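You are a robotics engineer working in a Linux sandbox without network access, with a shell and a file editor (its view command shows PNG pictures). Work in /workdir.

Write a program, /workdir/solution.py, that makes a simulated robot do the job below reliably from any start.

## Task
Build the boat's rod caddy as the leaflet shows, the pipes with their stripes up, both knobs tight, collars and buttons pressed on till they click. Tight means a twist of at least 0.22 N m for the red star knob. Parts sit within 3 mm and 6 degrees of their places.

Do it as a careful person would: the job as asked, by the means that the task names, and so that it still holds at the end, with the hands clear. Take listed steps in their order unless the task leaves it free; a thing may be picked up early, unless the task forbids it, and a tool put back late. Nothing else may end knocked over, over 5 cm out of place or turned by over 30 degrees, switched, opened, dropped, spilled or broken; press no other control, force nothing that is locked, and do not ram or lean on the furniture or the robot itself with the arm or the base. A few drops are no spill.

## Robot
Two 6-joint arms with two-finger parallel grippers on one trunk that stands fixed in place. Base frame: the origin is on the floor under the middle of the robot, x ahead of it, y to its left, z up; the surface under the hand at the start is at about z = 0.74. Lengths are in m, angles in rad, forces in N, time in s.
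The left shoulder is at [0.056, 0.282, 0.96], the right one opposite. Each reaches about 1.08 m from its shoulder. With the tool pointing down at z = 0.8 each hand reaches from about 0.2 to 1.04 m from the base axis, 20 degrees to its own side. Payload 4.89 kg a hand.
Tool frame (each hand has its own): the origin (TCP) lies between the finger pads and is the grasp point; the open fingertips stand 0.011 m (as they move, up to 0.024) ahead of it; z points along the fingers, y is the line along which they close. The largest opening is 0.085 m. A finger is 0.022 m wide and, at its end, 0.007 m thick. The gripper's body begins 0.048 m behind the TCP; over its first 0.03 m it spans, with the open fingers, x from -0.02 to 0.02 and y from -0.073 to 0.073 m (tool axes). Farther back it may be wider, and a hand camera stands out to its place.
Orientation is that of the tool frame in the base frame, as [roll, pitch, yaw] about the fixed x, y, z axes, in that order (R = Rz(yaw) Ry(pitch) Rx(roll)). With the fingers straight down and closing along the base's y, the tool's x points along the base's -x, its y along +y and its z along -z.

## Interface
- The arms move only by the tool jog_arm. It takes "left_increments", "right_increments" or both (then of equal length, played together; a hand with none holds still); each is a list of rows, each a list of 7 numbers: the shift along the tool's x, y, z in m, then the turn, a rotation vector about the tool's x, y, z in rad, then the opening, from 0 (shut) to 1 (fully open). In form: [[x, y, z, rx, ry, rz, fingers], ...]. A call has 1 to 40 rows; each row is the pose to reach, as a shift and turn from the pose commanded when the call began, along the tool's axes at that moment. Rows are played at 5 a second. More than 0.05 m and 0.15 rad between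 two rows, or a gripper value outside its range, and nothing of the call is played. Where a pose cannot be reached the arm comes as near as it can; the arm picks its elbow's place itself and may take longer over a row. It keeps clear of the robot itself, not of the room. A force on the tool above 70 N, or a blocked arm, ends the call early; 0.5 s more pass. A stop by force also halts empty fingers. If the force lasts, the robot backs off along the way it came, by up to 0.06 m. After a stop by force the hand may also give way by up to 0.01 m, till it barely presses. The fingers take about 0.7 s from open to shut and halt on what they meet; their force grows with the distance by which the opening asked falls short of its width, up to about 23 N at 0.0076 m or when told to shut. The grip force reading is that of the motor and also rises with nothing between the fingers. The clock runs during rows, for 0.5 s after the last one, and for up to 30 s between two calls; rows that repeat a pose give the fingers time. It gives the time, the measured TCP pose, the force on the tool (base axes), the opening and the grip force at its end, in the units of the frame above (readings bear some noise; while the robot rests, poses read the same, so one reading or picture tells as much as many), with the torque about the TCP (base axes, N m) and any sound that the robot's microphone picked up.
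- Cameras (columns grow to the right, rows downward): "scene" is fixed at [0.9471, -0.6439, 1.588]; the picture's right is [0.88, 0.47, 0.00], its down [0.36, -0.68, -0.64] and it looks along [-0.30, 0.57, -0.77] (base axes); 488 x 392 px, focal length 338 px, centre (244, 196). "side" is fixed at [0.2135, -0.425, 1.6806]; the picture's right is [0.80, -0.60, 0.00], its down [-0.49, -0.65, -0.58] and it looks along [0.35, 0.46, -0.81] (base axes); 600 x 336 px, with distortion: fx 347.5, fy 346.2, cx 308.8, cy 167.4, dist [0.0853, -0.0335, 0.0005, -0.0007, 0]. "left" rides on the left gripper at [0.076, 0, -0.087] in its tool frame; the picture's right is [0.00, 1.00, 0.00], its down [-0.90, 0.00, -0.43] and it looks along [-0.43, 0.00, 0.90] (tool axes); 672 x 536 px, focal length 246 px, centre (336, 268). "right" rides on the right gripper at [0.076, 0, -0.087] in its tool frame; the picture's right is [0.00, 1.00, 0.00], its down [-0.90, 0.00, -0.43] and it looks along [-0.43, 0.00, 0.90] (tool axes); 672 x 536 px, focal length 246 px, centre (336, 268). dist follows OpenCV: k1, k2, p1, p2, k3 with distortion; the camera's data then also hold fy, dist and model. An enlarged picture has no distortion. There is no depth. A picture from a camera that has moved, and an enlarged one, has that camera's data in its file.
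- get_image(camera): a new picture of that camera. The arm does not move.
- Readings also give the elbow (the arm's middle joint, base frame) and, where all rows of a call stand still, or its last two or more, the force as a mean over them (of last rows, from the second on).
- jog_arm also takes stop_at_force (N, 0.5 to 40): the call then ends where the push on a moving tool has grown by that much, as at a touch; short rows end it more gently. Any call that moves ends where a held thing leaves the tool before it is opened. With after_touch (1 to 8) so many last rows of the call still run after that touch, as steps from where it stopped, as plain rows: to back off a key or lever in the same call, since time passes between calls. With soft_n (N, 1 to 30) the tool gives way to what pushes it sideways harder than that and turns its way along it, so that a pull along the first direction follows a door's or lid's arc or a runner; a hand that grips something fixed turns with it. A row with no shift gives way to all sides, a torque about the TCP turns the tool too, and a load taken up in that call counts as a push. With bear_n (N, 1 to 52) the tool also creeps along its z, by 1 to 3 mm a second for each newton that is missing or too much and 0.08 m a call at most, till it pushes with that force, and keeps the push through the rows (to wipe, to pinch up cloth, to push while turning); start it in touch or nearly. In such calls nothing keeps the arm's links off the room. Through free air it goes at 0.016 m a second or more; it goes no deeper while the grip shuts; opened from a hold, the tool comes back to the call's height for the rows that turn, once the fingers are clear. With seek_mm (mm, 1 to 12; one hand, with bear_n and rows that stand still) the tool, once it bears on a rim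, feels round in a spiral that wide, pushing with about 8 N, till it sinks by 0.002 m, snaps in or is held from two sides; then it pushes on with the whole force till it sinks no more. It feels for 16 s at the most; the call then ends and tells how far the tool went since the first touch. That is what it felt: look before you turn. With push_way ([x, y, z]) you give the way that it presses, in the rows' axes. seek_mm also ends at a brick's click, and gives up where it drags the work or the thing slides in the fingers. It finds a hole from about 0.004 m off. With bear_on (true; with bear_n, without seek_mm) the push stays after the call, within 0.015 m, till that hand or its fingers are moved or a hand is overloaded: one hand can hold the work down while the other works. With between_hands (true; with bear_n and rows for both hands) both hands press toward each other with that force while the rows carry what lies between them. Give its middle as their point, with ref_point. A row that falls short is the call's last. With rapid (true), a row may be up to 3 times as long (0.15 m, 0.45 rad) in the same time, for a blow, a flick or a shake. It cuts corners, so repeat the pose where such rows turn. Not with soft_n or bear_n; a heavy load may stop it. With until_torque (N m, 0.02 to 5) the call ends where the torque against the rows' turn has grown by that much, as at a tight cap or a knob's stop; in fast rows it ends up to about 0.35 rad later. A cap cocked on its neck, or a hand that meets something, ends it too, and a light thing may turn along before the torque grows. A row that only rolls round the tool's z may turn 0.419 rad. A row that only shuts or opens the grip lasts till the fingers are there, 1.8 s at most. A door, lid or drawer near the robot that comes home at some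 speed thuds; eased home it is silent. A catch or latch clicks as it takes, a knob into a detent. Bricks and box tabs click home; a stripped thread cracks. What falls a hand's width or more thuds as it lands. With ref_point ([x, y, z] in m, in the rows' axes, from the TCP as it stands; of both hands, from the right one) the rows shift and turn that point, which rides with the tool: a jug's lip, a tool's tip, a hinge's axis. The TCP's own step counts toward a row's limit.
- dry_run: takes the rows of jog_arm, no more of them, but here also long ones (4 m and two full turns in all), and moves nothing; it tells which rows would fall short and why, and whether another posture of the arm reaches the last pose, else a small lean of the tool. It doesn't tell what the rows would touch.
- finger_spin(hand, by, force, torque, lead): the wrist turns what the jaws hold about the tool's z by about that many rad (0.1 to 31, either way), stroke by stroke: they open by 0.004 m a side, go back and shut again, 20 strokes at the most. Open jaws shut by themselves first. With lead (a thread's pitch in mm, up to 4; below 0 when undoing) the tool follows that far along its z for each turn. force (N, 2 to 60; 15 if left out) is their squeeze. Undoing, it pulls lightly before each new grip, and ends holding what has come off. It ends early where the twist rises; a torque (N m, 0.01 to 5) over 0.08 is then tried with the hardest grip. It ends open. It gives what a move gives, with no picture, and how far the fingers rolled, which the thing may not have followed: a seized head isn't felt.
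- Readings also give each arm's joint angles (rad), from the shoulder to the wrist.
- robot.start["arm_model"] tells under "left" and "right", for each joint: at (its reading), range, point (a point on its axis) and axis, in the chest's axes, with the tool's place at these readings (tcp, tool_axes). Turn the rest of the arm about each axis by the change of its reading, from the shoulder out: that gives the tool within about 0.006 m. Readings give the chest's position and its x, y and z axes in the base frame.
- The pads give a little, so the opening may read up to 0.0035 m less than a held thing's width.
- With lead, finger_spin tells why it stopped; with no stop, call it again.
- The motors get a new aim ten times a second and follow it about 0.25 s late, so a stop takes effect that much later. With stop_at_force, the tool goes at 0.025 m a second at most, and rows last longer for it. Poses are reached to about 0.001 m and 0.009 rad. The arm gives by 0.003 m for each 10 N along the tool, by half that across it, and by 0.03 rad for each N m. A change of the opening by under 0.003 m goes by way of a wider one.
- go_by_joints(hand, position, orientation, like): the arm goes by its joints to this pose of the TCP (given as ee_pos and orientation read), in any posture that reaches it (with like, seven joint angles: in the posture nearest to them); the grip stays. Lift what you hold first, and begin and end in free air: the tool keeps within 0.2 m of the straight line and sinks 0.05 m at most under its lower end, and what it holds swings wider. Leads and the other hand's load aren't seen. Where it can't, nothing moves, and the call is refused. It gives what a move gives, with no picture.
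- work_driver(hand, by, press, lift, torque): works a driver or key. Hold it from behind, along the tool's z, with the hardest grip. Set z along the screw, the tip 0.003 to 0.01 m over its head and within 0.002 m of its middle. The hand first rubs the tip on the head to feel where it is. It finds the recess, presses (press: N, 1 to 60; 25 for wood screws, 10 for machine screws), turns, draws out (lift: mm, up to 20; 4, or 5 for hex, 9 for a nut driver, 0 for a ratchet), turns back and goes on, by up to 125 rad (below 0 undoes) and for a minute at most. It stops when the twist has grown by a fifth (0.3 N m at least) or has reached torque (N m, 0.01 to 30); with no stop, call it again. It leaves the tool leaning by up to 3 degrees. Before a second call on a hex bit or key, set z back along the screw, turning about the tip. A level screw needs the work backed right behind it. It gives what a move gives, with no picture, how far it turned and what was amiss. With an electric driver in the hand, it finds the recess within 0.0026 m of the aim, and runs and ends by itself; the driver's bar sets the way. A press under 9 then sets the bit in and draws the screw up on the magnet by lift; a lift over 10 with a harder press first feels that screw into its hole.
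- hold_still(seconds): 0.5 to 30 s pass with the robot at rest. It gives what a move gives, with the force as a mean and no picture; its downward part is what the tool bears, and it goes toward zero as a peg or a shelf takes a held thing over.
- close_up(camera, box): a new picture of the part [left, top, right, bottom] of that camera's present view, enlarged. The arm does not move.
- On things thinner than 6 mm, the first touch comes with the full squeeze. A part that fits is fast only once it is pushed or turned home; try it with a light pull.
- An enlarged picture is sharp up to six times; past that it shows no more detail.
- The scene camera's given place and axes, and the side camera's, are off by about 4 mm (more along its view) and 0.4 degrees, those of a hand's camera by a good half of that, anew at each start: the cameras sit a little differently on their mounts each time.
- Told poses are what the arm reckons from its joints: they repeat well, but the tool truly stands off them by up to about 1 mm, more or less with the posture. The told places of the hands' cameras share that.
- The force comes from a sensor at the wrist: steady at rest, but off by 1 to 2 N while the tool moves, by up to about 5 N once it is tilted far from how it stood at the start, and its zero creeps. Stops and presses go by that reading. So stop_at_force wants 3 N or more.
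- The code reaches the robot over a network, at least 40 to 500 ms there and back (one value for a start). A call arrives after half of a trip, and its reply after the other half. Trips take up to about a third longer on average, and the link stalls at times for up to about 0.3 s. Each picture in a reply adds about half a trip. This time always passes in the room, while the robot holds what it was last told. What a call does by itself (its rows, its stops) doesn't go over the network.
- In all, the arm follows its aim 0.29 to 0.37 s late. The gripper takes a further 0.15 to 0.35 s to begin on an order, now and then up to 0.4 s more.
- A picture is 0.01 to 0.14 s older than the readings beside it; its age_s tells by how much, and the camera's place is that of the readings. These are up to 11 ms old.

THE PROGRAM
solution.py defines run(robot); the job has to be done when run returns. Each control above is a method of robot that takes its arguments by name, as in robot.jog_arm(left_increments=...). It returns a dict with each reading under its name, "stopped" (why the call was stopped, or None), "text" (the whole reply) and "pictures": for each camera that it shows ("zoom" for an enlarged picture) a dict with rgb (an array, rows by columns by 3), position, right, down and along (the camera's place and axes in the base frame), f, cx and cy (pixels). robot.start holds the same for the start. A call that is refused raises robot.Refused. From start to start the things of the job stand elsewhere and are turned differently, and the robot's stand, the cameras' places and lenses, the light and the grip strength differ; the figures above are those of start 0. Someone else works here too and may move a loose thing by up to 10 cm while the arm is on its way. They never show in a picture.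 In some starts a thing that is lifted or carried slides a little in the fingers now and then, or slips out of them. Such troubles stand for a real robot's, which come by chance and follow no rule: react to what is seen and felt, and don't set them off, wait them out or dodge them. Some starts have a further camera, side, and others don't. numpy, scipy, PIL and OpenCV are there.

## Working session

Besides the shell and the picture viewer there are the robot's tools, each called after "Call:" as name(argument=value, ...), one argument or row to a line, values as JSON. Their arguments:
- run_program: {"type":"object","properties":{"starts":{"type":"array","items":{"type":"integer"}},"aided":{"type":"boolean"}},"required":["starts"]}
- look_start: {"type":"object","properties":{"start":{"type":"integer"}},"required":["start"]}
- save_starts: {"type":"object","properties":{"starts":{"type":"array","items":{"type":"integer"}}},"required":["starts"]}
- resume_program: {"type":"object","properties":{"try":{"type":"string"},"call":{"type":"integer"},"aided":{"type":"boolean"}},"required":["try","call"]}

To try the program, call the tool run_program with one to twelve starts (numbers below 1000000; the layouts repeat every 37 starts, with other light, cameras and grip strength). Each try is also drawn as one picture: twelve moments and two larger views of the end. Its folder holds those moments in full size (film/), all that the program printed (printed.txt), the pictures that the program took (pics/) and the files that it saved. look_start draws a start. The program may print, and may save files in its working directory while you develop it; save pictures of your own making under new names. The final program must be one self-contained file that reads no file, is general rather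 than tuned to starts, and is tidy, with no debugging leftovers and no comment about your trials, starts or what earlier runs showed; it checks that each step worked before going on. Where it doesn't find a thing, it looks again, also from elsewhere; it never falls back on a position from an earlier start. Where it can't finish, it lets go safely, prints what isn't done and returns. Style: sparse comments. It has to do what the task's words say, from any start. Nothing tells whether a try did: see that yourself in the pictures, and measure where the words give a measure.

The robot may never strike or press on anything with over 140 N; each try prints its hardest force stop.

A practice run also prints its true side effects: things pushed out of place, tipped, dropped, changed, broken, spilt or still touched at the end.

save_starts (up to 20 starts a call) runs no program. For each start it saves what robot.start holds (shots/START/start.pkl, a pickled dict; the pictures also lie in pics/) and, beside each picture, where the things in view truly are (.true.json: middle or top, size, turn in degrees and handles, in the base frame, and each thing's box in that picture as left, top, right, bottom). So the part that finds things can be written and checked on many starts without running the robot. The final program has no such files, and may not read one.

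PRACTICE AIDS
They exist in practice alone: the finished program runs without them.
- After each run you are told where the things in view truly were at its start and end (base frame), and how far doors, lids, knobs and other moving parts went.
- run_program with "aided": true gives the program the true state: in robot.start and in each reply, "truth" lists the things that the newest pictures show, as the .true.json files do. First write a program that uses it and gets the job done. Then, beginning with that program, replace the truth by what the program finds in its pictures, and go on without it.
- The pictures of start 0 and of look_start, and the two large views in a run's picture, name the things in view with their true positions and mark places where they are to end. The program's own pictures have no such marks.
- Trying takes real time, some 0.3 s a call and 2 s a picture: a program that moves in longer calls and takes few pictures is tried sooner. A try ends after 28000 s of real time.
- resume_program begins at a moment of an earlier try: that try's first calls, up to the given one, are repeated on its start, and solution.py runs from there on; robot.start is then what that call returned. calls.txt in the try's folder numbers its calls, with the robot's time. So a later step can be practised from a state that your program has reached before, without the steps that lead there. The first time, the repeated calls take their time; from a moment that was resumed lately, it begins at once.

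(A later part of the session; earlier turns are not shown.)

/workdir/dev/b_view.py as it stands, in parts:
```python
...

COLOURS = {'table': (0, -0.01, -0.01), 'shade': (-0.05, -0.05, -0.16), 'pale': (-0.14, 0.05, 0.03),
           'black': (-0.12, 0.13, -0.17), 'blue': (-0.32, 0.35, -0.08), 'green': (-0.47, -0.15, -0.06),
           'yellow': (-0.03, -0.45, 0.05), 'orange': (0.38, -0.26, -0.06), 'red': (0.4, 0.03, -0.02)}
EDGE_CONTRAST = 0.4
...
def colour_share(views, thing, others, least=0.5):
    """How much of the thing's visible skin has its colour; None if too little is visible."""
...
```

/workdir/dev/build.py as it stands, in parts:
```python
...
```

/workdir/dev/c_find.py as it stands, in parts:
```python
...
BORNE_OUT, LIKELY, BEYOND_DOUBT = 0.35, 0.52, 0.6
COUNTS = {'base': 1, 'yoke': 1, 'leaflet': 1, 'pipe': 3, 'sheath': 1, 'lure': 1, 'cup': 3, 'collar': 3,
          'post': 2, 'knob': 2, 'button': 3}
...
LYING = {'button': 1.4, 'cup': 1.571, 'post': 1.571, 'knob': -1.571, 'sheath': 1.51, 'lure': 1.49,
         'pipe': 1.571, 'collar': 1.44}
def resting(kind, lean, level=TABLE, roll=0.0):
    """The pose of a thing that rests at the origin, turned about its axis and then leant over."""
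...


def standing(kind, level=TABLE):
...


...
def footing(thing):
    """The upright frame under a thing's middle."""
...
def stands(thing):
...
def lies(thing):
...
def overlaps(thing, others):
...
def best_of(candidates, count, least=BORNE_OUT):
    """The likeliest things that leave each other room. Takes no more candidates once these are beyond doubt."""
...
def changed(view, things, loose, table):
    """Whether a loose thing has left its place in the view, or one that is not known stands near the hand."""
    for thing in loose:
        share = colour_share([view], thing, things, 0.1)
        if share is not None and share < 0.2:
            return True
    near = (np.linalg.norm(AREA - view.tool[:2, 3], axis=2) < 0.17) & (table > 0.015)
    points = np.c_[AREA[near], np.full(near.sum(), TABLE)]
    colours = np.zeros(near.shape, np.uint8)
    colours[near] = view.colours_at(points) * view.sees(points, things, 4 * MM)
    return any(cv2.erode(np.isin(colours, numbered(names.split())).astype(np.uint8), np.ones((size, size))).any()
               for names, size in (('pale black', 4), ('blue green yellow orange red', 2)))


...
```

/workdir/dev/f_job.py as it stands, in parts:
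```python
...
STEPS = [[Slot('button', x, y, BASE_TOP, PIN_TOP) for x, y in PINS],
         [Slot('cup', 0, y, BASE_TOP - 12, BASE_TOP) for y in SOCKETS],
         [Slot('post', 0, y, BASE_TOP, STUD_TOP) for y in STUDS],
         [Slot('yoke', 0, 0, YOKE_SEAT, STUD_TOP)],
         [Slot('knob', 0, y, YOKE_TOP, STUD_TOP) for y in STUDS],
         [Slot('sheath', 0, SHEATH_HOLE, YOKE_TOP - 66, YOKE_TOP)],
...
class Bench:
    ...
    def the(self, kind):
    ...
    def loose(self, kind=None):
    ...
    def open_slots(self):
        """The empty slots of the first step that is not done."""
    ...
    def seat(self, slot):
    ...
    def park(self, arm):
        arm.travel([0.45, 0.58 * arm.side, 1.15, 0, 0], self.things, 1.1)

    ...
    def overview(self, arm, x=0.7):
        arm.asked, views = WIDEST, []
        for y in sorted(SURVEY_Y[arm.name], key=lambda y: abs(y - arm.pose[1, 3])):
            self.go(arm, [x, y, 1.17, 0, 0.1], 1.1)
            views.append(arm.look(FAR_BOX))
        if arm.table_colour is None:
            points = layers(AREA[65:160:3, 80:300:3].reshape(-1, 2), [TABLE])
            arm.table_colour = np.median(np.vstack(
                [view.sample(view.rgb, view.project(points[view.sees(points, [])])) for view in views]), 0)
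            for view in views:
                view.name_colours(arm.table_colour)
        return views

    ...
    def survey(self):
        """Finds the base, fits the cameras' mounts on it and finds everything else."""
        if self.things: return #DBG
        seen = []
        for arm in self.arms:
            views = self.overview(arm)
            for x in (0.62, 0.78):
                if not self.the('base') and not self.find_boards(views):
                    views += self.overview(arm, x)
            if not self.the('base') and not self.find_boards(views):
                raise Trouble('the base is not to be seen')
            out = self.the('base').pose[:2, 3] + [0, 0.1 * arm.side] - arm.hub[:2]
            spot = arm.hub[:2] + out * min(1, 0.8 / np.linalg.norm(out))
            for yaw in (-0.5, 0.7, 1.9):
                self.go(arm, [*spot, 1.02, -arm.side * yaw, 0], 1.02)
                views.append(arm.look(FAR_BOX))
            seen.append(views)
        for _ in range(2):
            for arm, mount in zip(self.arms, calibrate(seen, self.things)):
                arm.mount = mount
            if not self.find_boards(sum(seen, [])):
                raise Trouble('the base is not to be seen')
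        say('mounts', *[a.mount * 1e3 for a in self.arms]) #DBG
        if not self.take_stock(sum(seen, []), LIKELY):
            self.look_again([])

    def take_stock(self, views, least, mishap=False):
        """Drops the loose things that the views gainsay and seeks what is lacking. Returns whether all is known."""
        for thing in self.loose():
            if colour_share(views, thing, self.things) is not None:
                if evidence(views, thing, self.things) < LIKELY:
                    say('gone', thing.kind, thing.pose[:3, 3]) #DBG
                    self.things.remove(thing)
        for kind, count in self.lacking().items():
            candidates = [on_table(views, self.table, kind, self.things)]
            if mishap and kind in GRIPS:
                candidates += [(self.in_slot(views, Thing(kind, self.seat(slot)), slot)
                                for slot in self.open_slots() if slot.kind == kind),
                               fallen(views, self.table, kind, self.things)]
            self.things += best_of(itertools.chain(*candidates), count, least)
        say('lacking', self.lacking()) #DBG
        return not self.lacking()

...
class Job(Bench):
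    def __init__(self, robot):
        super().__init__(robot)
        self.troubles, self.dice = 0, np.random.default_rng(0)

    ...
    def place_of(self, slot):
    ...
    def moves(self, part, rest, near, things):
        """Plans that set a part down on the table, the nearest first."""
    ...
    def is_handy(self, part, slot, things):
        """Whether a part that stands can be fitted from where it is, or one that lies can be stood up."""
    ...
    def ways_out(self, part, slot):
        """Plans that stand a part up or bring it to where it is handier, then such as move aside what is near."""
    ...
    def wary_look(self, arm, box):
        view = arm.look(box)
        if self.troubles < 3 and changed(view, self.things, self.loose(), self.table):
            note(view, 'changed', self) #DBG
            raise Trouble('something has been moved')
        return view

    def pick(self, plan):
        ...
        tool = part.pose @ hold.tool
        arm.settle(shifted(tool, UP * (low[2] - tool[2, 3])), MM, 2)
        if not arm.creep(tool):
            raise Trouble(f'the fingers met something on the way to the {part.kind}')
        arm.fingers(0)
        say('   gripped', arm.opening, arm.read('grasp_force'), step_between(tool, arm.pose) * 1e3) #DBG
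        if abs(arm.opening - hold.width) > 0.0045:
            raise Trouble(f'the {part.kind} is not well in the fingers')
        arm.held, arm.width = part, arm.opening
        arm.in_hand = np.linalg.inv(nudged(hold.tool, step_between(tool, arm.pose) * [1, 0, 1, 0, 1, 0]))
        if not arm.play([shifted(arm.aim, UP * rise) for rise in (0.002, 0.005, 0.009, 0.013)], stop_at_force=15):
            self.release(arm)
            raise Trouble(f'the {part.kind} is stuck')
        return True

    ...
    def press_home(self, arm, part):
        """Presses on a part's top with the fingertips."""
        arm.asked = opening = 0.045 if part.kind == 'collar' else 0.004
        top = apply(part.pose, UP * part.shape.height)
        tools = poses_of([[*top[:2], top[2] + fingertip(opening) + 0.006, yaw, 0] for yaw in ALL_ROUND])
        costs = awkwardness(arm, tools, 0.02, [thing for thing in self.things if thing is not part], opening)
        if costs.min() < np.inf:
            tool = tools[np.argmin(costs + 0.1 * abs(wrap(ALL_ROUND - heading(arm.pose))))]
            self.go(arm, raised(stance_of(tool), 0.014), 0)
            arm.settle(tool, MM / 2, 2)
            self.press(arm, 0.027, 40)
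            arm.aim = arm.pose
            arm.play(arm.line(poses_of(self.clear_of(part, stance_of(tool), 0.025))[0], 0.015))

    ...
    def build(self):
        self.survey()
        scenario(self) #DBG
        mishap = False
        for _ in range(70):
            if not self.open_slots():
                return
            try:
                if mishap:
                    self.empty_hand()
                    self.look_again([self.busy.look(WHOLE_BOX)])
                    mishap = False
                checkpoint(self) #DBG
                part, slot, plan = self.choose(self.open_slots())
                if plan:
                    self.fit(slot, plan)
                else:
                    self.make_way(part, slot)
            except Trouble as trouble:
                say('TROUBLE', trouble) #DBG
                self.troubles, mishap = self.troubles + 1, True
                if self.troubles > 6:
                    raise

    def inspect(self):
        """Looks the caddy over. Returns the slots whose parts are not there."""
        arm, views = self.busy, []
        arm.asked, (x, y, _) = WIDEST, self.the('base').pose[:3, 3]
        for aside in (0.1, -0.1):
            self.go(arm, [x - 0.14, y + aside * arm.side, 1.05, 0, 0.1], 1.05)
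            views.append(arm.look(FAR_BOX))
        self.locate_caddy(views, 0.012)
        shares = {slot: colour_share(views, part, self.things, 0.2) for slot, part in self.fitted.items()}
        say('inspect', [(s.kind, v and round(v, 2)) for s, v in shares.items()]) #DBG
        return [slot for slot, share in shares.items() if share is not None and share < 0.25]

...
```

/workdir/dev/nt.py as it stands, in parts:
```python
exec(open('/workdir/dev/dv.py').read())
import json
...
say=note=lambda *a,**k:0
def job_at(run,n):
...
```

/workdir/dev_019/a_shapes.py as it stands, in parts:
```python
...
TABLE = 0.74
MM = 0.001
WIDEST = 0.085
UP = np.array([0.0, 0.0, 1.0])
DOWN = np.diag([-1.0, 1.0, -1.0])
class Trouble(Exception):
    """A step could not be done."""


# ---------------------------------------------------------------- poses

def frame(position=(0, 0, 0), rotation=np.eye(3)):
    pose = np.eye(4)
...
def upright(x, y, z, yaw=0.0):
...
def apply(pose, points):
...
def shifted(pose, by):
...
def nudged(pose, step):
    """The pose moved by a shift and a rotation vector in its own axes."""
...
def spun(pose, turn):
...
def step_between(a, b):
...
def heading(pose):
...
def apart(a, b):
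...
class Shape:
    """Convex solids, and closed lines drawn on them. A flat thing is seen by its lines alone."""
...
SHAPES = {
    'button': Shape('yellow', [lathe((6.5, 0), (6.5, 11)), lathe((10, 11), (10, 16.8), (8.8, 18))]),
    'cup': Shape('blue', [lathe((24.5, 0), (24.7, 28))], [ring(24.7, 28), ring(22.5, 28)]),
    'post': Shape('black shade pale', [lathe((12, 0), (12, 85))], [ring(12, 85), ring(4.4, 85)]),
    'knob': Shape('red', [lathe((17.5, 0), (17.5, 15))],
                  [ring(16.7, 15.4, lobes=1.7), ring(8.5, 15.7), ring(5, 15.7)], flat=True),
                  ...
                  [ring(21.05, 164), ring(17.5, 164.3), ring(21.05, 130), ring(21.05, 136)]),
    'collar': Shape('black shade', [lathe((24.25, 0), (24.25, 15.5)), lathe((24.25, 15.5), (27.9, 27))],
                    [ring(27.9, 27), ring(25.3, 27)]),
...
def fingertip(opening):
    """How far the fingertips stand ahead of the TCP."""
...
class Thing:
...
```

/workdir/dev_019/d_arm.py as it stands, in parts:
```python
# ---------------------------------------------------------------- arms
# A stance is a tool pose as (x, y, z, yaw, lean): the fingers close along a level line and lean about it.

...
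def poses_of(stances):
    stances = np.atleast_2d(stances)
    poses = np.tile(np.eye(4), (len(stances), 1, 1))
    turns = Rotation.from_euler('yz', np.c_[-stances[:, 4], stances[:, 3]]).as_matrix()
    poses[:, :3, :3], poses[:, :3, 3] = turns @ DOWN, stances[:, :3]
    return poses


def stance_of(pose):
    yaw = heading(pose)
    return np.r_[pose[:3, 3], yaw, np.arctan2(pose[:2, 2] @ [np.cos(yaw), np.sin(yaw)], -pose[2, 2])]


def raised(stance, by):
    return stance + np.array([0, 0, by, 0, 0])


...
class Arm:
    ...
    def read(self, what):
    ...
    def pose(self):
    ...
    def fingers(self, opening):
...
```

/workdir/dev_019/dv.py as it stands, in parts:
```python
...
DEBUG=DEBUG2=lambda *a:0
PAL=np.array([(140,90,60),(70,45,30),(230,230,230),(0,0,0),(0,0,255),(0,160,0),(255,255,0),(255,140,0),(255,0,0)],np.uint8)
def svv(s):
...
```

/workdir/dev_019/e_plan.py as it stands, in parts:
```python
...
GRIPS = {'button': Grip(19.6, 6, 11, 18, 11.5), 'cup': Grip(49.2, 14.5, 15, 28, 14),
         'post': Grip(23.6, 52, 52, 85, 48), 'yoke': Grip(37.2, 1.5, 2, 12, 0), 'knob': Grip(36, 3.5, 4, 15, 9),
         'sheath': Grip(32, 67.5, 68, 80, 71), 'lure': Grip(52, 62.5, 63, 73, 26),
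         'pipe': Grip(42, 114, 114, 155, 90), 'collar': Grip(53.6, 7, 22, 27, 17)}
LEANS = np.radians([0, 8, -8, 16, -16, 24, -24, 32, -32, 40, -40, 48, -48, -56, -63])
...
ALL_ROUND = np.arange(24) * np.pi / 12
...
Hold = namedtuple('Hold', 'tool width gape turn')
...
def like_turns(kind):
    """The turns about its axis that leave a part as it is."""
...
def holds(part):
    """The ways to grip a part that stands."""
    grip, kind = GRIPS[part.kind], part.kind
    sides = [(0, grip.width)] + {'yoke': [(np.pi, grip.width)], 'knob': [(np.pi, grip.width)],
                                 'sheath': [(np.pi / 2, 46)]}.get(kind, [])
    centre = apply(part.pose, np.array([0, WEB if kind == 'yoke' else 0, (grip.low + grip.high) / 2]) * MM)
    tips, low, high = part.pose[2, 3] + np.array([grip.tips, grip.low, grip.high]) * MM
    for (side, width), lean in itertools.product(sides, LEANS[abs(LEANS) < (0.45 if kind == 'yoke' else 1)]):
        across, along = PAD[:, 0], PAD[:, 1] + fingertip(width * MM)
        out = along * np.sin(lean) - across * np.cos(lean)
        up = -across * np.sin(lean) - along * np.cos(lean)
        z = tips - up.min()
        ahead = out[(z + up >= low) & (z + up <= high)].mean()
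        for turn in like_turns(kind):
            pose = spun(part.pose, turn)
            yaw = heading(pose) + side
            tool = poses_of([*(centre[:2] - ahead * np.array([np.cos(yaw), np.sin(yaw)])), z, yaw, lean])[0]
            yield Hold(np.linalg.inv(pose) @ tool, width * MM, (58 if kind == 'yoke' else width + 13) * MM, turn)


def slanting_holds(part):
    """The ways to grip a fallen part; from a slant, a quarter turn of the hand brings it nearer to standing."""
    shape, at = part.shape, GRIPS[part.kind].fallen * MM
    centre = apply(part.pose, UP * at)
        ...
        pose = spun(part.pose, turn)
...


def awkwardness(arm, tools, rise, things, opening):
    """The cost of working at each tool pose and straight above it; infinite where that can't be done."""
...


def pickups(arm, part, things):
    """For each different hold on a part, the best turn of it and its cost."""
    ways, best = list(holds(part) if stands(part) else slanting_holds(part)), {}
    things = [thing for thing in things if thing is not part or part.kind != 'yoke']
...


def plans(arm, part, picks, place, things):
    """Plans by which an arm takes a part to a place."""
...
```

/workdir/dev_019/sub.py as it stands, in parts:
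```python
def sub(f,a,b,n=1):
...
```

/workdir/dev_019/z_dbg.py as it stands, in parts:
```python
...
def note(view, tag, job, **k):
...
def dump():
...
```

```bash
cd /workdir; cat > /tmp/p.py <<'EOF'
exec(open('/workdir/dev/sub.py').read())
a,b,c,d,e,f='a_shapes.py','b_view.py','c_find.py','d_arm.py','e_plan.py','f_job.py'
sub(b,'''COLOURS = {'table': (0, -0.01, -0.01), 'shade': (-0.05, -0.05, -0.16), 'pale': (-0.14, 0.05, 0.03),
           'black': (-0.12, 0.13, -0.17), 'blue': (-0.32, 0.35, -0.08), 'green': (-0.47, -0.15, -0.06),
           'yellow': (-0.03, -0.45, 0.05), 'orange': (0.38, -0.26, -0.06), 'red': (0.4, 0.03, -0.02)}''',
'''COLOURS = {'table': (0, -0.01, -0.01), 'shade': (-0.05, -0.05, -0.16), 'gloom': (-0.02, 0.09, -0.17),
           'pale': (-0.14, 0.05, 0.03), 'black': (-0.12, 0.13, -0.17), 'blue': (-0.32, 0.35, -0.08),
           'green': (-0.47, -0.15, -0.06), 'yellow': (-0.03, -0.45, 0.05), 'orange': (0.38, -0.26, -0.06),
           'red': (0.4, 0.03, -0.02)}''')
sub(a,"Shape('black shade pale',","Shape('black gloom shade pale',")
sub(a,"Shape('black shade',","Shape('black gloom shade',")
sub(a,'''    """A step could not be done."""
''','''    """A step could not be done."""


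class Surprise(Trouble):
    """The table does not look as it did."""
''')
sub(c,"share = colour_share([view], thing, things, 0.1)","share = colour_share([view], thing, things, 0.35 if thing.kind == 'pipe' else 0.1)")
sub('dv.py',"(70,45,30),","(70,45,30),(60,60,60),")
# stances with a bank
sub(d,"# A stance is a tool pose as (x, y, z, yaw, lean): the fingers close along a level line and lean about it.",
"# A stance is a tool pose as (x, y, z, yaw, lean, bank): the fingers lean about their closing line, and it banks.")
sub(d,'''    turns = Rotation.from_euler('yz', np.c_[-stances[:, 4], stances[:, 3]]).as_matrix()''',
'''    turns = Rotation.from_euler('ZYX', stances[:, 3:] * [1, -1, 1]).as_matrix()''')
sub(d,'''    yaw = heading(pose)
    return np.r_[pose[:3, 3], yaw, np.arctan2(pose[:2, 2] @ [np.cos(yaw), np.sin(yaw)], -pose[2, 2])]''',
'''    return np.r_[pose[:3, 3], Rotation.from_matrix(pose[:3, :3] @ DOWN).as_euler('ZYX') * [1, -1, 1]]''')
sub(d,"np.array([0, 0, by, 0, 0])","np.array([0, 0, by, 0, 0, 0])")
sub(e,"z, yaw, lean])[0]","z, yaw, lean, 0])[0]")
sub(f,"1.15, 0, 0], self.things","1.15, 0, 0, 0], self.things")
sub(f,"[x, y, 1.17, 0, 0.1]","[x, y, 1.17, 0, 0.1, 0]")
sub(f,"-arm.side * yaw, 0], 1.02","-arm.side * yaw, 0, 0], 1.02")
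sub(f,"+ 0.006, yaw, 0] for","+ 0.006, yaw, 0, 0] for")
sub(f,"1.05, 0, 0.1], 1.05","1.05, 0, 0.1, 0], 1.05")
s=open('/workdir/dev/'+e).read()
i,j=s.index("def slanting_holds"),s.index("def awkwardness")
s=s[:i]+'''def fallen_holds(part):
    """The ways to grip a fallen part. From a slant, a quarter turn of the hand brings it nearer to standing."""
    shape, at = part.shape, GRIPS[part.kind].fallen * MM
    floor, banks = footing(part)[2, 3], [0, 0.25, -0.25, 0.45, -0.45] if like_turns(part.kind) is ALL_ROUND else [0]
    solid = next(solid for solid in shape.solids if solid[:, 2].max() >= at)

    def hold(turn, tips, width, gape):
        """Takes the fingertips as deep past the part's middle as the ground allows."""
        room = tips[2, 3] - floor - 0.002 - abs(tips[2, :2]) @ [0.011, gape / 2 + 0.0075]
        deep = np.clip(room / -tips[2, 2], 0.001, 0.012)
        tool = nudged(tips, np.r_[0, 0, deep - fingertip(width), 0, 0, 0])
        return Hold(np.linalg.inv(spun(part.pose, turn)) @ tool, width, gape, turn)

    for turn in banks if lies(part) else like_turns(part.kind):
        level = part.pose if lies(part) else spun(part.pose, turn)
        yaw = np.arctan2(level[1, 2], level[0, 2]) if lies(part) else heading(level)
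        across = np.array([-np.sin(yaw), np.cos(yaw), 0]) @ level[:3, :3]
        width, gape = np.ptp(solid @ across), np.ptp(shape.points @ across) + 0.013
        for side, lean in itertools.product((0, np.pi), LEANS):
            tips = poses_of([*apply(level, UP * at), yaw + side, lean, 0])[0]
            yield hold(turn, spun(part.pose, turn) @ np.linalg.inv(level) @ tips, width, gape)
            if lies(part) and turn == 0 and shape.height < 0.04:
                tips = poses_of([*apply(level, UP * shape.height / 2), yaw + side + np.pi / 2, lean, 0])[0]
                yield hold(turn, tips, shape.height, shape.height + 0.017)


'''+s[j:]
s=s.replace("else slanting_holds(part)","else fallen_holds(part)")
open('/workdir/dev/'+e,'w').write(s)
sub(f,'''        if self.troubles < 3 and changed(view, self.things, self.loose(), self.table):
            note(view, 'changed', self) #DBG
            raise Trouble('something has been moved')''','''        if self.surprises < 2 and changed(view, self.things, self.loose(), self.table):
            note(view, 'changed', self) #DBG
            raise Surprise('something has been moved')''')
sub(f,"self.troubles, self.dice = 0, np.random.default_rng(0)","self.troubles = self.surprises = 0\n        self.dice = np.random.default_rng(0)")
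sub(f,'''        arm.held, arm.width = part, arm.opening
''','''        arm.held, arm.width, self.surprises = part, arm.opening, 0
''')
sub(f,'''            except Trouble as trouble:
                say('TROUBLE', trouble) #DBG
                self.troubles, mishap''','''            except Surprise:
                say('TROUBLE moved') #DBG
                self.surprises, mishap = self.surprises + 1, True
            except Trouble as trouble:
                say('TROUBLE', trouble) #DBG
                self.troubles, mishap''')
sub(f,'''        shares = {slot: colour_share(views, part, self.things, 0.2) for slot, part in self.fitted.items()}''',
'''        shares = {slot: colour_share(views, part, self.things) for slot, part in self.fitted.items()}''')
sub(f,'''            self.things += best_of(itertools.chain(*candidates), count, least)''',
'''            needed = any(slot.kind == kind for slot in self.open_slots())
            self.things += best_of(itertools.chain(*candidates), count, least if needed else max(least, BEYOND_DOUBT))''')
sub(f,"if not self.take_stock(sum(seen, []), LIKELY):","if not self.take_stock(sum(seen, []), BEYOND_DOUBT):")
EOF
python3 /tmp/p.py; cat > /tmp/t.py <<'EOF'
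exec(open('/workdir/dev/nt.py').read())
import time
rng=np.random.default_rng(1)
s=np.array([.5,.1,.9,2.,-.9,.3]); print(stance_of(poses_of(s)[0]))
ns=sorted(int(f.split('_')[-1][:-4]) for f in glob.glob('/workdir/runs/019_start10/state_*.pkl'))
for kind in ['button','cup','post','knob','sheath','lure','pipe','collar']:
    res=[];t0=time.time()
    n=[n for n in ns if job_at('019_start10',n).open_slots()[0].kind==kind][-1]
    for k in range(12):
        job=job_at('019_start10',n); part=job.loose(kind)[0]; slot=job.open_slots()[0]; base=job.the('base').pose
        yaw=rng.uniform(-3.14,3.14) if k%2 else np.pi/2*rng.choice([-1,1])+rng.normal(0,.1)
        rest=upright(0,0,0,yaw)@resting(kind,LYING[kind] if k<9 else np.pi if k<11 else 0)
        side=rng.choice([-1,1]); x=(.057+abs(apply(rest,part.shape.points)[:,0]).max())*side
        for _ in range(50):
            p=shifted(rest,[base[0,3]+x,base[1,3]+rng.uniform(-.2,.2),0])
            if not overlaps(Thing(kind,p),[t for t in job.things if t is not part]): break
        part.pose=p; s=''
        for _ in range(6):
            if stands(part) and job.is_handy(part,slot,job.things): break
            plan=next(job.ways_out(part,slot),None)
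            if plan is None: s+='F(k%d s%d %.1f)'%(k,side,yaw); break
            s+='.' if plan.part is part else 'n'
            plan.part.pose=plan.goal
        res.append(s)
    print(kind,' '.join(res),round(time.time()-t0),flush=True)
EOF
cp /tmp/t.py dev/beside.py; timeout 560 python3 dev/beside.py
```

```text
[ 0.5  0.1  0.9  2.  -0.9  0.3]
button nnF(k0 s1 -1.5) nnF(k1 s-1 2.8) n.. . nF(k4 s1 1.5) nnnF(k5 s-1 -1.2) nF(k6 s1 -1.6) .. nn.. nnnF(k9 s-1 1.4) nF(k10 s-1 1.6) nF(k11 s1 -2.4) 20
cup .. nnF(k1 s1 -2.7) .. . . . .. nF(k7 s1 2.3) .. nF(k9 s1 -2.0) nF(k10 s1 -1.6)  12
post nnnnF(k0 s-1 -1.6) .. nnnF(k2 s1 -1.6) . nnnF(k4 s1 -1.6) .. nnF(k6 s1 1.7) nnnF(k7 s1 -2.9) nnnF(k8 s1 -1.5) nnF(k9 s-1 1.9) nnnF(k10 s-1 1.6)  25
knob nF(k0 s-1 -1.5) nnF(k1 s1 1.7) nnF(k2 s1 -1.6) nF(k3 s-1 -0.1) nnF(k4 s1 -1.5) nnF(k5 s1 2.1) nF(k6 s-1 -1.7) nF(k7 s1 -2.1) nF(k8 s-1 -1.6) nF(k9 s1 1.1) nF(k10 s-1 -1.5) nF(k11 s-1 2.9) 324
sheath nF(k0 s1 1.4) . F(k2 s1 1.6) F(k3 s-1 -1.6) F(k4 s-1 -1.6) nF(k5 s1 3.1) F(k6 s-1 -1.5) nF(k7 s-1 -1.3) F(k8 s1 1.6) F(k9 s1 1.3) F(k10 s-1 -1.6)  1
lure . .. . .. . .. . .. n.. .. ..  8
pipe .. .. nF(k2 s-1 -1.5) . . . .. . .. .. ..  22
collar . .. . .. . . .. . . .. F(k10 s1 -1.6) F(k11 s1 -2.6) 9
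```

```bash
cd /workdir; cat > /tmp/t.py <<'EOF'
exec(open('/workdir/dev/nt.py').read())
ns=sorted(int(f.split('_')[-1][:-4]) for f in glob.glob('/workdir/runs/019_start10/state_*.pkl'))
for kind,side in (('knob',-1),('collar',1)):
    n=[n for n in ns if job_at('019_start10',n).open_slots()[0].kind==kind][-1]
    job=job_at('019_start10',n); part=job.loose(kind)[0]; slot=job.open_slots()[0]; base=job.the('base').pose
    print(kind,slot,job.is_handy(part,slot,job.things))
    part.pose=upright(base[0,3]+side*(.057+part.shape.radius),base[1,3],TABLE)
    for arm in job.arms:
        P=pickups(arm,part,job.things); print(len(P),[(round(c,1),stance_of(spun(part.pose,h.turn)@h.tool)[3:5]) for c,h in P][:4])
    print([ (p.cost,p.goal[:2,3],job.is_handy(Thing(kind,p.goal),slot,[t for t in job.things if t is not part])) for p in itertools.islice(job.moves(part,resting(kind,0),job.seat(slot)[:2,3],job.things),3)])
EOF
timeout 560 python3 /tmp/t.py
```

```text
knob Slot(kind='knob', x=0, y=-200, z=119, entry=130) True
9 [(np.float64(2.4), array([0.  , 0.28])), (np.float64(2.3), array([0.  , 0.42])), (np.float64(2.6), array([0.  , 0.56])), (np.float64(3.3), array([0. , 0.7]))]
10 [(np.float64(2.4), array([0.  , 0.28])), (np.float64(2.3), array([0.  , 0.42])), (np.float64(2.6), array([0.  , 0.56])), (np.float64(3.3), array([0. , 0.7]))]
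[(np.float64(2.5913036989425566), array([ 0.68, -0.14]), True), (np.float64(2.584356711356707), array([ 0.65, -0.04]), True), (np.float64(2.581608235679294), array([0.65, 0.02]), True)]
collar Slot(kind='collar', x=0, y=50, z=164.5, entry=179.5) True
0 []
0 []
[]
```

```bash
cd /workdir; cat > /tmp/t.py <<'EOF'
exec(open('/workdir/dev/nt.py').read())
ns=sorted(int(f.split('_')[-1][:-4]) for f in glob.glob('/workdir/runs/019_start10/state_*.pkl'))
for kind,side in (('knob',-1),):
    n=[n for n in ns if job_at('019_start10',n).open_slots()[0].kind==kind][-1]
    job=job_at('019_start10',n); part=job.loose(kind)[0]; slot=job.open_slots()[0]; base=job.the('base').pose
    m=Thing(kind,upright(.65,-.04,TABLE)); th=[m if t is part else t for t in job.things]
    for arm in job.arms:
        P=pickups(arm,m,th); print(len(P),[(round(c,1),stance_of(spun(m.pose,h.turn)@h.tool)[3:5]) for c,h in P][:4], len(plans(arm,m,P,job.place_of(slot),th)))
        print([(arm.room((spun(m.pose,h.turn)@h.tool)[None],[m],h.gape)[1]*1e3) for h in list(holds(m))[:2]])
    print(job.is_handy(m,slot,th), part.pose[:3,3], [(t.kind,t.pose[:2,3]) for t in job.loose()])
EOF
timeout 560 python3 /tmp/t.py
```

```text
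28 [(np.float64(0.8), array([ 0., -0.])), (np.float64(0.8), array([0.  , 0.14])), (np.float64(1.0), array([-1.26, -0.14])), (np.float64(0.8), array([0.  , 0.28]))] 2
[array([[6.87, 4.55]]), array([[6.87, 4.55]])]
28 [(np.float64(0.8), array([ 0., -0.])), (np.float64(0.8), array([0.  , 0.14])), (np.float64(1.0), array([ 1.26, -0.14])), (np.float64(0.8), array([0.  , 0.28]))] 2
[array([[6.87, 4.55]]), array([[6.87, 4.55]])]
True [0.66 0.17 0.74] [('pipe', array([0.81, 0.51])), ('pipe', array([0.67, 0.51])), ('pipe', array([0.87, 0.42])), ('sheath', array([ 0.79, -0.16])), ('lure', array([ 0.97, -0.04])), ('collar', array([0.72, 0.42])), ('collar', array([0.62, 0.37])), ('collar', array([0.77, 0.61])), ('knob', array([0.66, 0.17]))]
```

```bash
cd /workdir; cat > /tmp/p.py <<'EOF'
exec(open('/workdir/dev/sub.py').read())
a,b,c,d,e,f='a_shapes.py','b_view.py','c_find.py','d_arm.py','e_plan.py','f_job.py'
sub(e,'''        """Takes the fingertips as deep past the part's middle as the ground allows."""
        room = tips[2, 3] - floor - 0.002 - abs(tips[2, :2]) @ [0.011, gape / 2 + 0.0075]
        deep = np.clip(room / -tips[2, 2], 0.001, 0.012)
''','''        """Takes the fingertips as deep past the part's middle as the ground allows, now and once it is turned."""
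        room = min(tips[2, 3] - floor - abs(tips[2, 1]) * (gape / 2 + 0.0075), at, shape.radius)
        deep = np.clip((room - 0.002 - 0.011 * abs(tips[2, 0])) / -tips[2, 2], 0.001, 0.012)
''')
EOF
python3 /tmp/p.py; sed -i "s/for kind in \[.*\]:/for kind in sys.argv[1:]:/" dev/beside.py; timeout 560 python3 dev/beside.py button cup knob sheath
```

```text
[ 0.5  0.1  0.9  2.  -0.9  0.3]
button nnF(k0 s1 -1.5) nnF(k1 s-1 2.8) n.. . nF(k4 s1 1.5) nnnF(k5 s-1 -1.2) nF(k6 s1 -1.6) .. nn.. nnnF(k9 s-1 1.4) nF(k10 s-1 1.6) nF(k11 s1 -2.4) 17
cup .. nnF(k1 s1 -2.7) .. . . . .. .. .. nF(k9 s1 -2.0) nF(k10 s1 -1.6)  6
knob .. nnnF(k1 s-1 -2.8) nnF(k2 s1 -1.6) nF(k3 s-1 -0.7) nnF(k4 s1 -1.6) nF(k5 s-1 2.7) nnF(k6 s1 1.5) .. .. .. nnF(k10 s1 1.6) nF(k11 s-1 2.9) 7
sheath F(k0 s1 1.7) nF(k1 s1 -2.7) F(k2 s-1 -1.6) F(k3 s1 -0.5) nF(k4 s1 -1.5) F(k5 s1 -2.8) F(k6 s-1 -1.4) . nF(k8 s1 -1.6) nF(k9 s1 -1.8) F(k10 s-1 -1.6)  1
```

```bash
cd /workdir; cat > dev/scenario.py <<'EOF'
def scenario(job):
    """debug only: lets go of parts during carries, and carries on after parts that can't be recovered"""
    rng = np.random.default_rng(int(abs(job.things[4].pose[0, 3]) * 1e5))
    play, dropped = Arm.play, set()
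    def dropping(arm, poses, **options):
        part = arm.held
        if part and not options and len(poses) > 9 and part.kind != 'yoke' and id(part) not in dropped:
            dropped.add(id(part)); _KEEP.append(part)
            if rng.random() < {'button': .35, 'cup': .35, 'post': .5, 'knob': .5, 'sheath': .7, 'lure': .7, 'pipe': .35, 'collar': .35}[part.kind] and job.troubles == 0:
                k = int(rng.integers(len(poses) // 3, len(poses) - 2))
                rows = [[*step_between(arm.aim, p).tolist(), 0.0 if i < k - 1 else min(arm.width + 0.012, WIDEST) / WIDEST] for i, p in enumerate(poses[:min(k + 3, 40)])]
                if all(np.linalg.norm(r[3:6]) < 3 for r in rows):
                    arm.reading = arm.robot.jog_arm(**{f'{arm.name}_increments': rows}); arm.aim = arm.pose; arm.held = None
                    say('DROP', part.kind, (poses[k] @ arm.in_hand)[:3, 3], 'base', job.the('base').pose[:2, 3])
                    arm.fingers(0)
                    raise Trouble('dropped')
        return play(arm, poses, **options)
    Arm.play = dropping
    choose = job.choose
    def giving_up(slots):
        if job.troubles >= 3:
            say('GIVEUP', slots[0].kind)
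            if slots[0].kind in ('post', 'yoke'): dump(); raise SystemExit
            kind = slots[0].kind; good = [t for t in job.loose(kind) if stands(t) and t.pose[2, 3] < TABLE + .003 and apart(t.pose, job.the('base').pose) > .11]
            for slot in slots[min(len(good), len(slots) - 1):]:
                next(step for step in STEPS if slot in step).remove(slot)
                if kind == 'pipe': STEPS[-1][:] = [s for s in STEPS[-1] if s.y != slot.y]
            bad = [t for t in job.loose(kind) if t not in good]
            for t in bad: SHAPES['x' + kind] = SHAPES[kind]; t.kind = 'x' + kind
            COUNTS[kind] = sum(t.kind == kind for t in job.things)
            if kind == 'pipe':
                for t in job.loose('collar')[len(STEPS[-1]):]: SHAPES['xcollar'] = SHAPES['collar']; t.kind = 'xcollar'; COUNTS['collar'] -= 1
            job.troubles = 0
            raise Surprise('gave up')
        return choose(slots)
    job.choose = giving_up
    job.screw = lambda arm, slot, old=job.screw: old(arm, slot)
_KEEP = []
EOF
sed -i "/job.screw = /d" dev/scenario.py; python3 dev/build.py; cp dev/scenario.py dev/scenario_drop.txt
```

```text
(no output)
```

Call:
run_program(
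  starts=[37,38,39,40,42,54,55,56],
)

```text
start 37: the program ran to its end; ended at 2348 s after 964 calls; force stops 0; side effects: caddy pipe0 on the floor; caddy knob0 on the floor; picture: runs/020_start37/film.png
truly, at the start (base frame, m): blue butt cup middle [0.577, -0.296, 0.754], turned 98.0 degrees; white rod pipe middle [0.622, 0.328, 0.822], turned 57.0 degrees; blue butt cup middle [0.869, -0.422, 0.754], turned 109.0 degrees; white rod pipe middle [0.829, 0.488, 0.822], turned -104.0 degrees; blue butt cup middle [0.804, -0.274, 0.754], turned -9.0 degrees; white rod pipe middle [0.91, 0.248, 0.822], turned 105.0 degrees; black post middle [0.921, 0.074, 0.782], turned 5.0 degrees; black post middle [0.725, -0.303, 0.782], turned -154.0 degrees; holed yoke board middle [0.837, 0.042, 0.746], turned -90.0 degrees; green pliers sheath middle [0.628, -0.412, 0.78], turned -50.0 degrees; orange lure cup middle [0.923, -0.136, 0.776], turned 74.0 degrees; flared collar middle [0.575, 0.182, 0.753], turned -59.0 degrees; yellow leash button middle [0.605, 0.461, 0.749], turned -142.0 degrees; flared collar middle [0.736, 0.41, 0.753], turned 59.0 degrees; yellow leash button middle [0.571, 0.011, 0.749], turned 60.0 degrees; flared collar middle [0.878, 0.361, 0.753], turned 73.0 degrees
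truly, at the end (base frame, m): blue butt cup middle [0.72, 0.166, 0.764], turned 143.0 degrees; white rod pipe middle [-0.252, 0.582, 0.021], turned -108.0 degrees; blue butt cup middle [0.72, 0.091, 0.764], turned -161.0 degrees; white rod pipe middle [0.72, 0.091, 0.837], turned -134.0 degrees; blue butt cup middle [0.72, 0.017, 0.764], turned -24.0 degrees; white rod pipe middle [0.72, 0.166, 0.837], turned 31.0 degrees; black post middle [0.72, 0.241, 0.804], turned 5.0 degrees; black post middle [0.721, -0.159, 0.804], turned 125.0 degrees; holed yoke board middle [0.72, 0.041, 0.853], turned -90.0 degrees; green pliers sheath middle [0.885, -0.088, 0.761], turned 104.0 degrees; orange lure cup middle [0.72, -0.094, 0.835], turned -150.0 degrees; flared collar middle [0.686, 0.504, 0.753], turned -83.0 degrees; yellow leash button middle [0.677, 0.054, 0.771], turned -172.0 degrees; flared collar middle [0.72, 0.091, 0.917], turned 59.0 degrees; yellow leash button middle [0.652, -0.118, 0.749], turned 39.0 degrees; flared collar middle [0.72, 0.166, 0.917], turned -2.0 degrees

start 38: the program ran to its end; ended at 1676 s after 743 calls; force stops 0; side effects: caddy knob0 on the floor; picture: runs/020_start38/film.png
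truly, at the start (base frame, m): blue butt cup middle [0.871, -0.198, 0.754], turned 101.0 degrees; white rod pipe middle [0.697, 0.404, 0.822], turned -1.0 degrees; blue butt cup middle [0.792, -0.319, 0.754], turned 105.0 degrees; white rod pipe middle [0.686, 0.478, 0.822], turned 130.0 degrees; blue butt cup middle [0.678, -0.324, 0.754], turned 6.0 degrees; white rod pipe middle [0.763, 0.423, 0.822], turned 55.0 degrees; black post middle [0.628, 0.028, 0.782], turned -175.0 degrees; black post middle [0.611, -0.116, 0.782], turned -26.0 degrees; holed yoke board middle [0.878, 0.216, 0.746], turned -89.0 degrees; green pliers sheath middle [0.636, -0.235, 0.78], turned -172.0 degrees; orange lure cup middle [0.793, -0.234, 0.776], turned 105.0 degrees; flared collar middle [0.627, 0.383, 0.753], turned -1.0 degrees; yellow leash button middle [0.614, 0.274, 0.749], turned 43.0 degrees; flared collar middle [0.825, 0.543, 0.753], turned -69.0 degrees; yellow leash button middle [0.813, 0.192, 0.749], turned 40.0 degrees; flared collar middle [0.597, 0.504, 0.753], turned 165.0 degrees
truly, at the end (base frame, m): blue butt cup middle [0.72, 0.142, 0.764], turned -177.0 degrees; white rod pipe middle [0.719, 0.141, 0.837], turned 59.0 degrees; blue butt cup middle [0.72, 0.217, 0.764], turned 90.0 degrees; white rod pipe middle [0.72, 0.216, 0.837], turned -36.0 degrees; blue butt cup middle [0.719, 0.067, 0.764], turned 67.0 degrees; white rod pipe middle [0.752, 0.448, 0.761], turned 0.0 degrees; black post middle [0.72, 0.292, 0.804], turned -175.0 degrees; black post middle [0.719, -0.108, 0.804], turned 16.0 degrees; holed yoke board middle [0.719, 0.092, 0.853], turned -90.0 degrees; green pliers sheath middle [0.719, 0.011, 0.833], turned -90.0 degrees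; orange lure cup middle [0.719, -0.044, 0.835], turned 165.0 degrees; flared collar middle [0.719, 0.141, 0.917], turned 97.0 degrees; yellow leash button middle [0.677, 0.179, 0.771], turned 87.0 degrees; flared collar middle [0.72, 0.216, 0.917], turned -145.0 degrees; yellow leash button middle [0.676, 0.029, 0.771], turned 40.0 degrees; flared collar middle [0.597, 0.504, 0.753], turned 165.0 degrees

start 39: the program ran to its end; ended at 1874 s after 822 calls; force stops 0; side effects: none; picture: runs/020_start39/film.png
truly, at the start (base frame, m): blue butt cup middle [0.909, -0.195, 0.754], turned 63.0 degrees; white rod pipe middle [0.998, 0.451, 0.822], turned -56.0 degrees; blue butt cup middle [0.715, -0.065, 0.754], turned -72.0 degrees; white rod pipe middle [0.857, 0.557, 0.822], turned 123.0 degrees; blue butt cup middle [0.799, -0.238, 0.754], turned 73.0 degrees; white rod pipe middle [0.965, 0.531, 0.822], turned 93.0 degrees; black post middle [0.914, -0.113, 0.782], turned 149.0 degrees; black post middle [0.664, 0.051, 0.782], turned 87.0 degrees; holed yoke board middle [0.983, 0.144, 0.746], turned -95.0 degrees; green pliers sheath middle [0.989, -0.22, 0.78], turned -156.0 degrees; orange lure cup middle [0.829, -0.146, 0.776], turned -17.0 degrees; flared collar middle [0.72, 0.208, 0.753], turned 91.0 degrees; yellow leash button middle [0.728, 0.554, 0.749], turned -112.0 degrees; flared collar middle [0.753, 0.479, 0.753], turned 40.0 degrees; yellow leash button middle [0.87, 0.463, 0.749], turned 73.0 degrees; flared collar middle [0.7, 0.642, 0.753], turned 136.0 degrees
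truly, at the end (base frame, m):

start 40: the program ran to its end; ended at 2201 s after 1003 calls; force stops 0; side effects: caddy knob0 on the floor; caddy sheath on the floor; picture: runs/020_start40/film.png
truly, at the start (base frame, m): blue butt cup middle [0.793, -0.243, 0.754], turned 3.0 degrees; white rod pipe middle [0.815, 0.617, 0.822], turned -176.0 degrees; blue butt cup middle [0.835, -0.077, 0.754], turned -66.0 degrees; white rod pipe middle [0.72, 0.58, 0.822], turned 160.0 degrees; blue butt cup middle [0.664, -0.302, 0.754], turned 14.0 degrees; white rod pipe middle [0.648, 0.664, 0.822], turned 70.0 degrees; black post middle [0.607, 0.03, 0.782], turned 51.0 degrees; black post middle [0.895, -0.15, 0.782], turned -81.0 degrees; holed yoke board middle [0.852, 0.202, 0.746], turned -91.0 degrees; green pliers sheath middle [0.601, -0.033, 0.78], turned -4.0 degrees; orange lure cup middle [0.744, -0.129, 0.776], turned -39.0 degrees; flared collar middle [0.7, 0.477, 0.753], turned -7.0 degrees; yellow leash button middle [0.591, 0.376, 0.749], turned 156.0 degrees; flared collar middle [0.801, 0.501, 0.753], turned -42.0 degrees; yellow leash button middle [0.624, 0.473, 0.749], turned 42.0 degrees; flared collar middle [0.637, 0.569, 0.753], turned -48.0 degrees
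truly, at the end (base frame, m):

start 42: the program ran to its end; ended at 1292 s after 594 calls; force stops 0; side effects: none; picture: runs/020_start42/film.png
truly, at the start (base frame, m): blue butt cup middle [0.649, -0.191, 0.754], turned -21.0 degrees; white rod pipe middle [0.576, 0.137, 0.822], turned -179.0 degrees; blue butt cup middle [0.545, -0.318, 0.754], turned -66.0 degrees; white rod pipe middle [0.583, 0.203, 0.822], turned -61.0 degrees; blue butt cup middle [0.929, -0.2, 0.754], turned 86.0 degrees; white rod pipe middle [0.784, 0.472, 0.822], turned -77.0 degrees; black post middle [0.797, -0.265, 0.782], turned -123.0 degrees; black post middle [0.619, -0.01, 0.782], turned -54.0 degrees; holed yoke board middle [0.842, 0.112, 0.746], turned -90.0 degrees; green pliers sheath middle [0.934, -0.312, 0.78], turned 125.0 degrees; orange lure cup middle [0.643, -0.277, 0.776], turned 74.0 degrees; flared collar middle [0.642, 0.401, 0.753], turned -126.0 degrees; yellow leash button middle [0.64, 0.225, 0.749], turned -90.0 degrees; flared collar middle [0.656, 0.536, 0.753], turned -28.0 degrees; yellow leash button middle [0.585, 0.046, 0.749], turned -69.0 degrees; flared collar middle [0.817, 0.394, 0.753], turned -4.0 degrees
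truly, at the end (base frame, m): blue butt cup middle [0.719, 0.216, 0.764], turned 129.0 degrees; white rod pipe middle [0.713, -0.237, 0.822], turned 136.0 degrees; blue butt cup middle [0.64, -0.029, 0.764], turned -50.0 degrees; white rod pipe middle [0.714, 0.436, 0.822], turned 44.0 degrees; blue butt cup middle [0.719, 0.141, 0.764], turned 131.0 degrees; white rod pipe middle [0.784, 0.472, 0.822], turned -77.0 degrees; black post middle [0.719, -0.109, 0.804], turned -167.0 degrees; black post middle [0.72, 0.291, 0.804], turned 164.0 degrees; holed yoke board middle [0.719, 0.091, 0.853], turned -90.0 degrees; green pliers sheath middle [0.934, -0.312, 0.78], turned 125.0 degrees; orange lure cup middle [0.643, -0.277, 0.776], turned 74.0 degrees; flared collar middle [0.642, 0.401, 0.753], turned -126.0 degrees; yellow leash button middle [0.64, 0.225, 0.749], turned -90.0 degrees; flared collar middle [0.656, 0.536, 0.753], turned -28.0 degrees; yellow leash button middle [0.676, 0.029, 0.771], turned -10.0 degrees; flared collar middle [0.817, 0.394, 0.753], turned -4.0 degrees
Stopped: the right arm finds no free way
While clearing away: the right arm finds no free way
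Not done: knob at +200 mm, sheath at -80 mm, lure at -135 mm, pipe at +125 mm, pipe at +50 mm, pipe at -25 mm, collar at +125 mm, collar at +50 mm, collar at -25 mm

start 54: the program ran to its end; ended at 789 s after 348 calls; force stops 0; side effects: none; picture: runs/020_start54/film.png
truly, at the start (base frame, m): blue butt cup middle [0.605, 0.039, 0.754], turned -77.0 degrees; white rod pipe middle [0.902, 0.663, 0.822], turned 145.0 degrees; blue butt cup middle [0.657, -0.145, 0.754], turned 17.0 degrees; white rod pipe middle [0.604, 0.654, 0.822], turned 83.0 degrees; blue butt cup middle [0.585, -0.245, 0.754], turned 81.0 degrees; white rod pipe middle [0.591, 0.551, 0.822], turned 59.0 degrees; black post middle [0.782, -0.117, 0.782], turned -132.0 degrees; black post middle [0.658, -0.05, 0.782], turned 31.0 degrees; holed yoke board middle [0.855, 0.23, 0.746], turned -87.0 degrees; green pliers sheath middle [0.553, -0.063, 0.78], turned -9.0 degrees; orange lure cup middle [0.735, -0.184, 0.776], turned -104.0 degrees; flared collar middle [0.786, 0.569, 0.753], turned -62.0 degrees; yellow leash button middle [0.599, 0.326, 0.749], turned -170.0 degrees; flared collar middle [0.684, 0.567, 0.753], turned 117.0 degrees; yellow leash button middle [0.618, 0.159, 0.749], turned -149.0 degrees; flared collar middle [0.776, 0.665, 0.753], turned -104.0 degrees
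truly, at the end (base frame, m): blue butt cup middle [0.72, 0.367, 0.764], turned 88.0 degrees; white rod pipe middle [0.902, 0.663, 0.822], turned 145.0 degrees; blue butt cup middle [0.72, 0.291, 0.764], turned 180.0 degrees; white rod pipe middle [0.604, 0.654, 0.822], turned 83.0 degrees; blue butt cup middle [0.72, 0.217, 0.764], turned -116.0 degrees; white rod pipe middle [0.591, 0.551, 0.822], turned 59.0 degrees; black post middle [0.768, 0.105, 0.773], turned 178.0 degrees; black post middle [0.72, 0.042, 0.804], turned 60.0 degrees; holed yoke board middle [0.855, 0.23, 0.746], turned -87.0 degrees; green pliers sheath middle [0.553, -0.063, 0.78], turned -9.0 degrees; orange lure cup middle [0.735, -0.184, 0.776], turned -104.0 degrees; flared collar middle [0.839, 0.565, 0.753], turned -77.0 degrees; yellow leash button middle [0.677, 0.254, 0.771], turned -169.0 degrees; flared collar middle [0.679, 0.628, 0.753], turned 117.0 degrees; yellow leash button middle [0.677, 0.329, 0.772], turned 159.0 degrees; flared collar middle [0.776, 0.665, 0.753], turned -104.0 degrees

start 55: the program ran to its end; ended at 523 s after 183 calls; force stops 0; side effects: none; picture: runs/020_start55/film.png
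truly, at the start (base frame, m): blue butt cup middle [0.654, -0.184, 0.754], turned -107.0 degrees; white rod pipe middle [0.623, 0.147, 0.822], turned 22.0 degrees; blue butt cup middle [0.88, -0.202, 0.754], turned -166.0 degrees; white rod pipe middle [0.713, 0.388, 0.822], turned -149.0 degrees; blue butt cup middle [0.771, -0.219, 0.754], turned 33.0 degrees; white rod pipe middle [0.972, 0.113, 0.822], turned -86.0 degrees; black post middle [0.799, -0.322, 0.782], turned -97.0 degrees; black post middle [0.665, -0.281, 0.782], turned 55.0 degrees; holed yoke board middle [0.887, 0.092, 0.746], turned -90.0 degrees; green pliers sheath middle [0.72, -0.347, 0.78], turned -58.0 degrees; orange lure cup middle [0.927, -0.283, 0.776], turned -50.0 degrees; flared collar middle [0.694, 0.531, 0.753], turned 166.0 degrees; yellow leash button middle [0.677, 0.012, 0.749], turned 79.0 degrees; flared collar middle [0.859, 0.483, 0.753], turned 97.0 degrees; yellow leash button middle [0.802, 0.36, 0.749], turned -66.0 degrees; flared collar middle [0.972, 0.332, 0.753], turned 89.0 degrees
truly, at the end (base frame, m): blue butt cup middle [0.654, -0.184, 0.754], turned -107.0 degrees; white rod pipe middle [0.623, 0.147, 0.822], turned 22.0 degrees; blue butt cup middle [0.88, -0.202, 0.754], turned -166.0 degrees; white rod pipe middle [0.713, 0.388, 0.822], turned -149.0 degrees; blue butt cup middle [0.771, -0.219, 0.754], turned 33.0 degrees; white rod pipe middle [0.972, 0.113, 0.822], turned -86.0 degrees; black post middle [0.799, -0.322, 0.782], turned -97.0 degrees; black post middle [0.665, -0.281, 0.782], turned 55.0 degrees; holed yoke board middle [0.887, 0.092, 0.746], turned -90.0 degrees; green pliers sheath middle [0.72, -0.347, 0.78], turned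 -58.0 degrees; orange lure cup middle [0.927, -0.283, 0.776], turned -50.0 degrees; flared collar middle [0.694, 0.531, 0.753], turned 166.0 degrees; yellow leash button middle [0.727, 0.029, 0.771], turned 79.0 degrees; flared collar middle [0.859, 0.483, 0.753], turned 97.0 degrees; yellow leash button middle [0.845, 0.116, 0.75], turned 135.0 degrees; flared collar middle [0.972, 0.332, 0.753], turned 89.0 degrees
Stopped: the right arm finds no free way
While clearing away: the right arm finds no free way
Not done: button at +87.5 mm, cup at +125 mm, cup at +50 mm, cup at -25 mm, post at +200 mm, post at -200 mm, yoke at +0 mm, knob at +200 mm, knob at -200 mm, sheath at -80 mm, lure at -135 mm, pipe at +125 mm, pipe at +50 mm, pipe at -25 mm, collar at +125 mm, collar at +50 mm, collar at -25 mm

start 56: the program ran to its end; ended at 1624 s after 759 calls; force stops 0; side effects: none; picture: runs/020_start56/film.png
truly, at the start (base frame, m): blue butt cup middle [0.611, -0.01, 0.754], turned -70.0 degrees; white rod pipe middle [0.605, 0.339, 0.822], turned 76.0 degrees; blue butt cup middle [0.667, -0.143, 0.754], turned 139.0 degrees; white rod pipe middle [0.909, 0.499, 0.822], turned -87.0 degrees; blue butt cup middle [0.579, -0.162, 0.754], turned 87.0 degrees; white rod pipe middle [0.594, 0.418, 0.822], turned 4.0 degrees; black post middle [0.812, -0.002, 0.782], turned -17.0 degrees; black post middle [0.8, -0.159, 0.782], turned 78.0 degrees; holed yoke board middle [0.829, 0.256, 0.746], turned -90.0 degrees; green pliers sheath middle [0.8, -0.218, 0.78], turned 33.0 degrees; orange lure cup middle [0.71, -0.263, 0.776], turned -148.0 degrees; flared collar middle [0.842, 0.641, 0.753], turned -1.0 degrees; yellow leash button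 middle [0.546, -0.03, 0.749], turned 111.0 degrees; flared collar middle [0.67, 0.497, 0.753], turned 28.0 degrees; yellow leash button middle [0.589, 0.234, 0.749], turned 147.0 degrees; flared collar middle [0.726, 0.652, 0.753], turned 72.0 degrees
truly, at the end (base frame, m): blue butt cup middle [0.719, 0.241, 0.764], turned -120.0 degrees; white rod pipe middle [0.72, 0.317, 0.837], turned 151.0 degrees; blue butt cup middle [0.72, 0.316, 0.764], turned -116.0 degrees; white rod pipe middle [0.72, 0.166, 0.837], turned -117.0 degrees; blue butt cup middle [0.719, 0.166, 0.764], turned 57.0 degrees; white rod pipe middle [0.719, 0.242, 0.837], turned 45.0 degrees; black post middle [0.719, -0.008, 0.804], turned 43.0 degrees; black post middle [0.72, 0.392, 0.804], turned -17.0 degrees; holed yoke board middle [0.719, 0.191, 0.853], turned -90.0 degrees; green pliers sheath middle [0.88, -0.034, 0.761], turned -8.0 degrees; orange lure cup middle [0.716, 0.0, 0.911], turned -86.0 degrees; flared collar middle [0.719, 0.242, 0.917], turned -136.0 degrees; yellow leash button middle [0.652, 0.183, 0.749], turned -157.0 degrees; flared collar middle [0.72, 0.317, 0.917], turned 57.0 degrees; yellow leash button middle [0.677, 0.279, 0.772], turned -153.0 degrees; flared collar middle [0.72, 0.166, 0.917], turned -3.0 degrees
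Not done: knob at -200 mm
```

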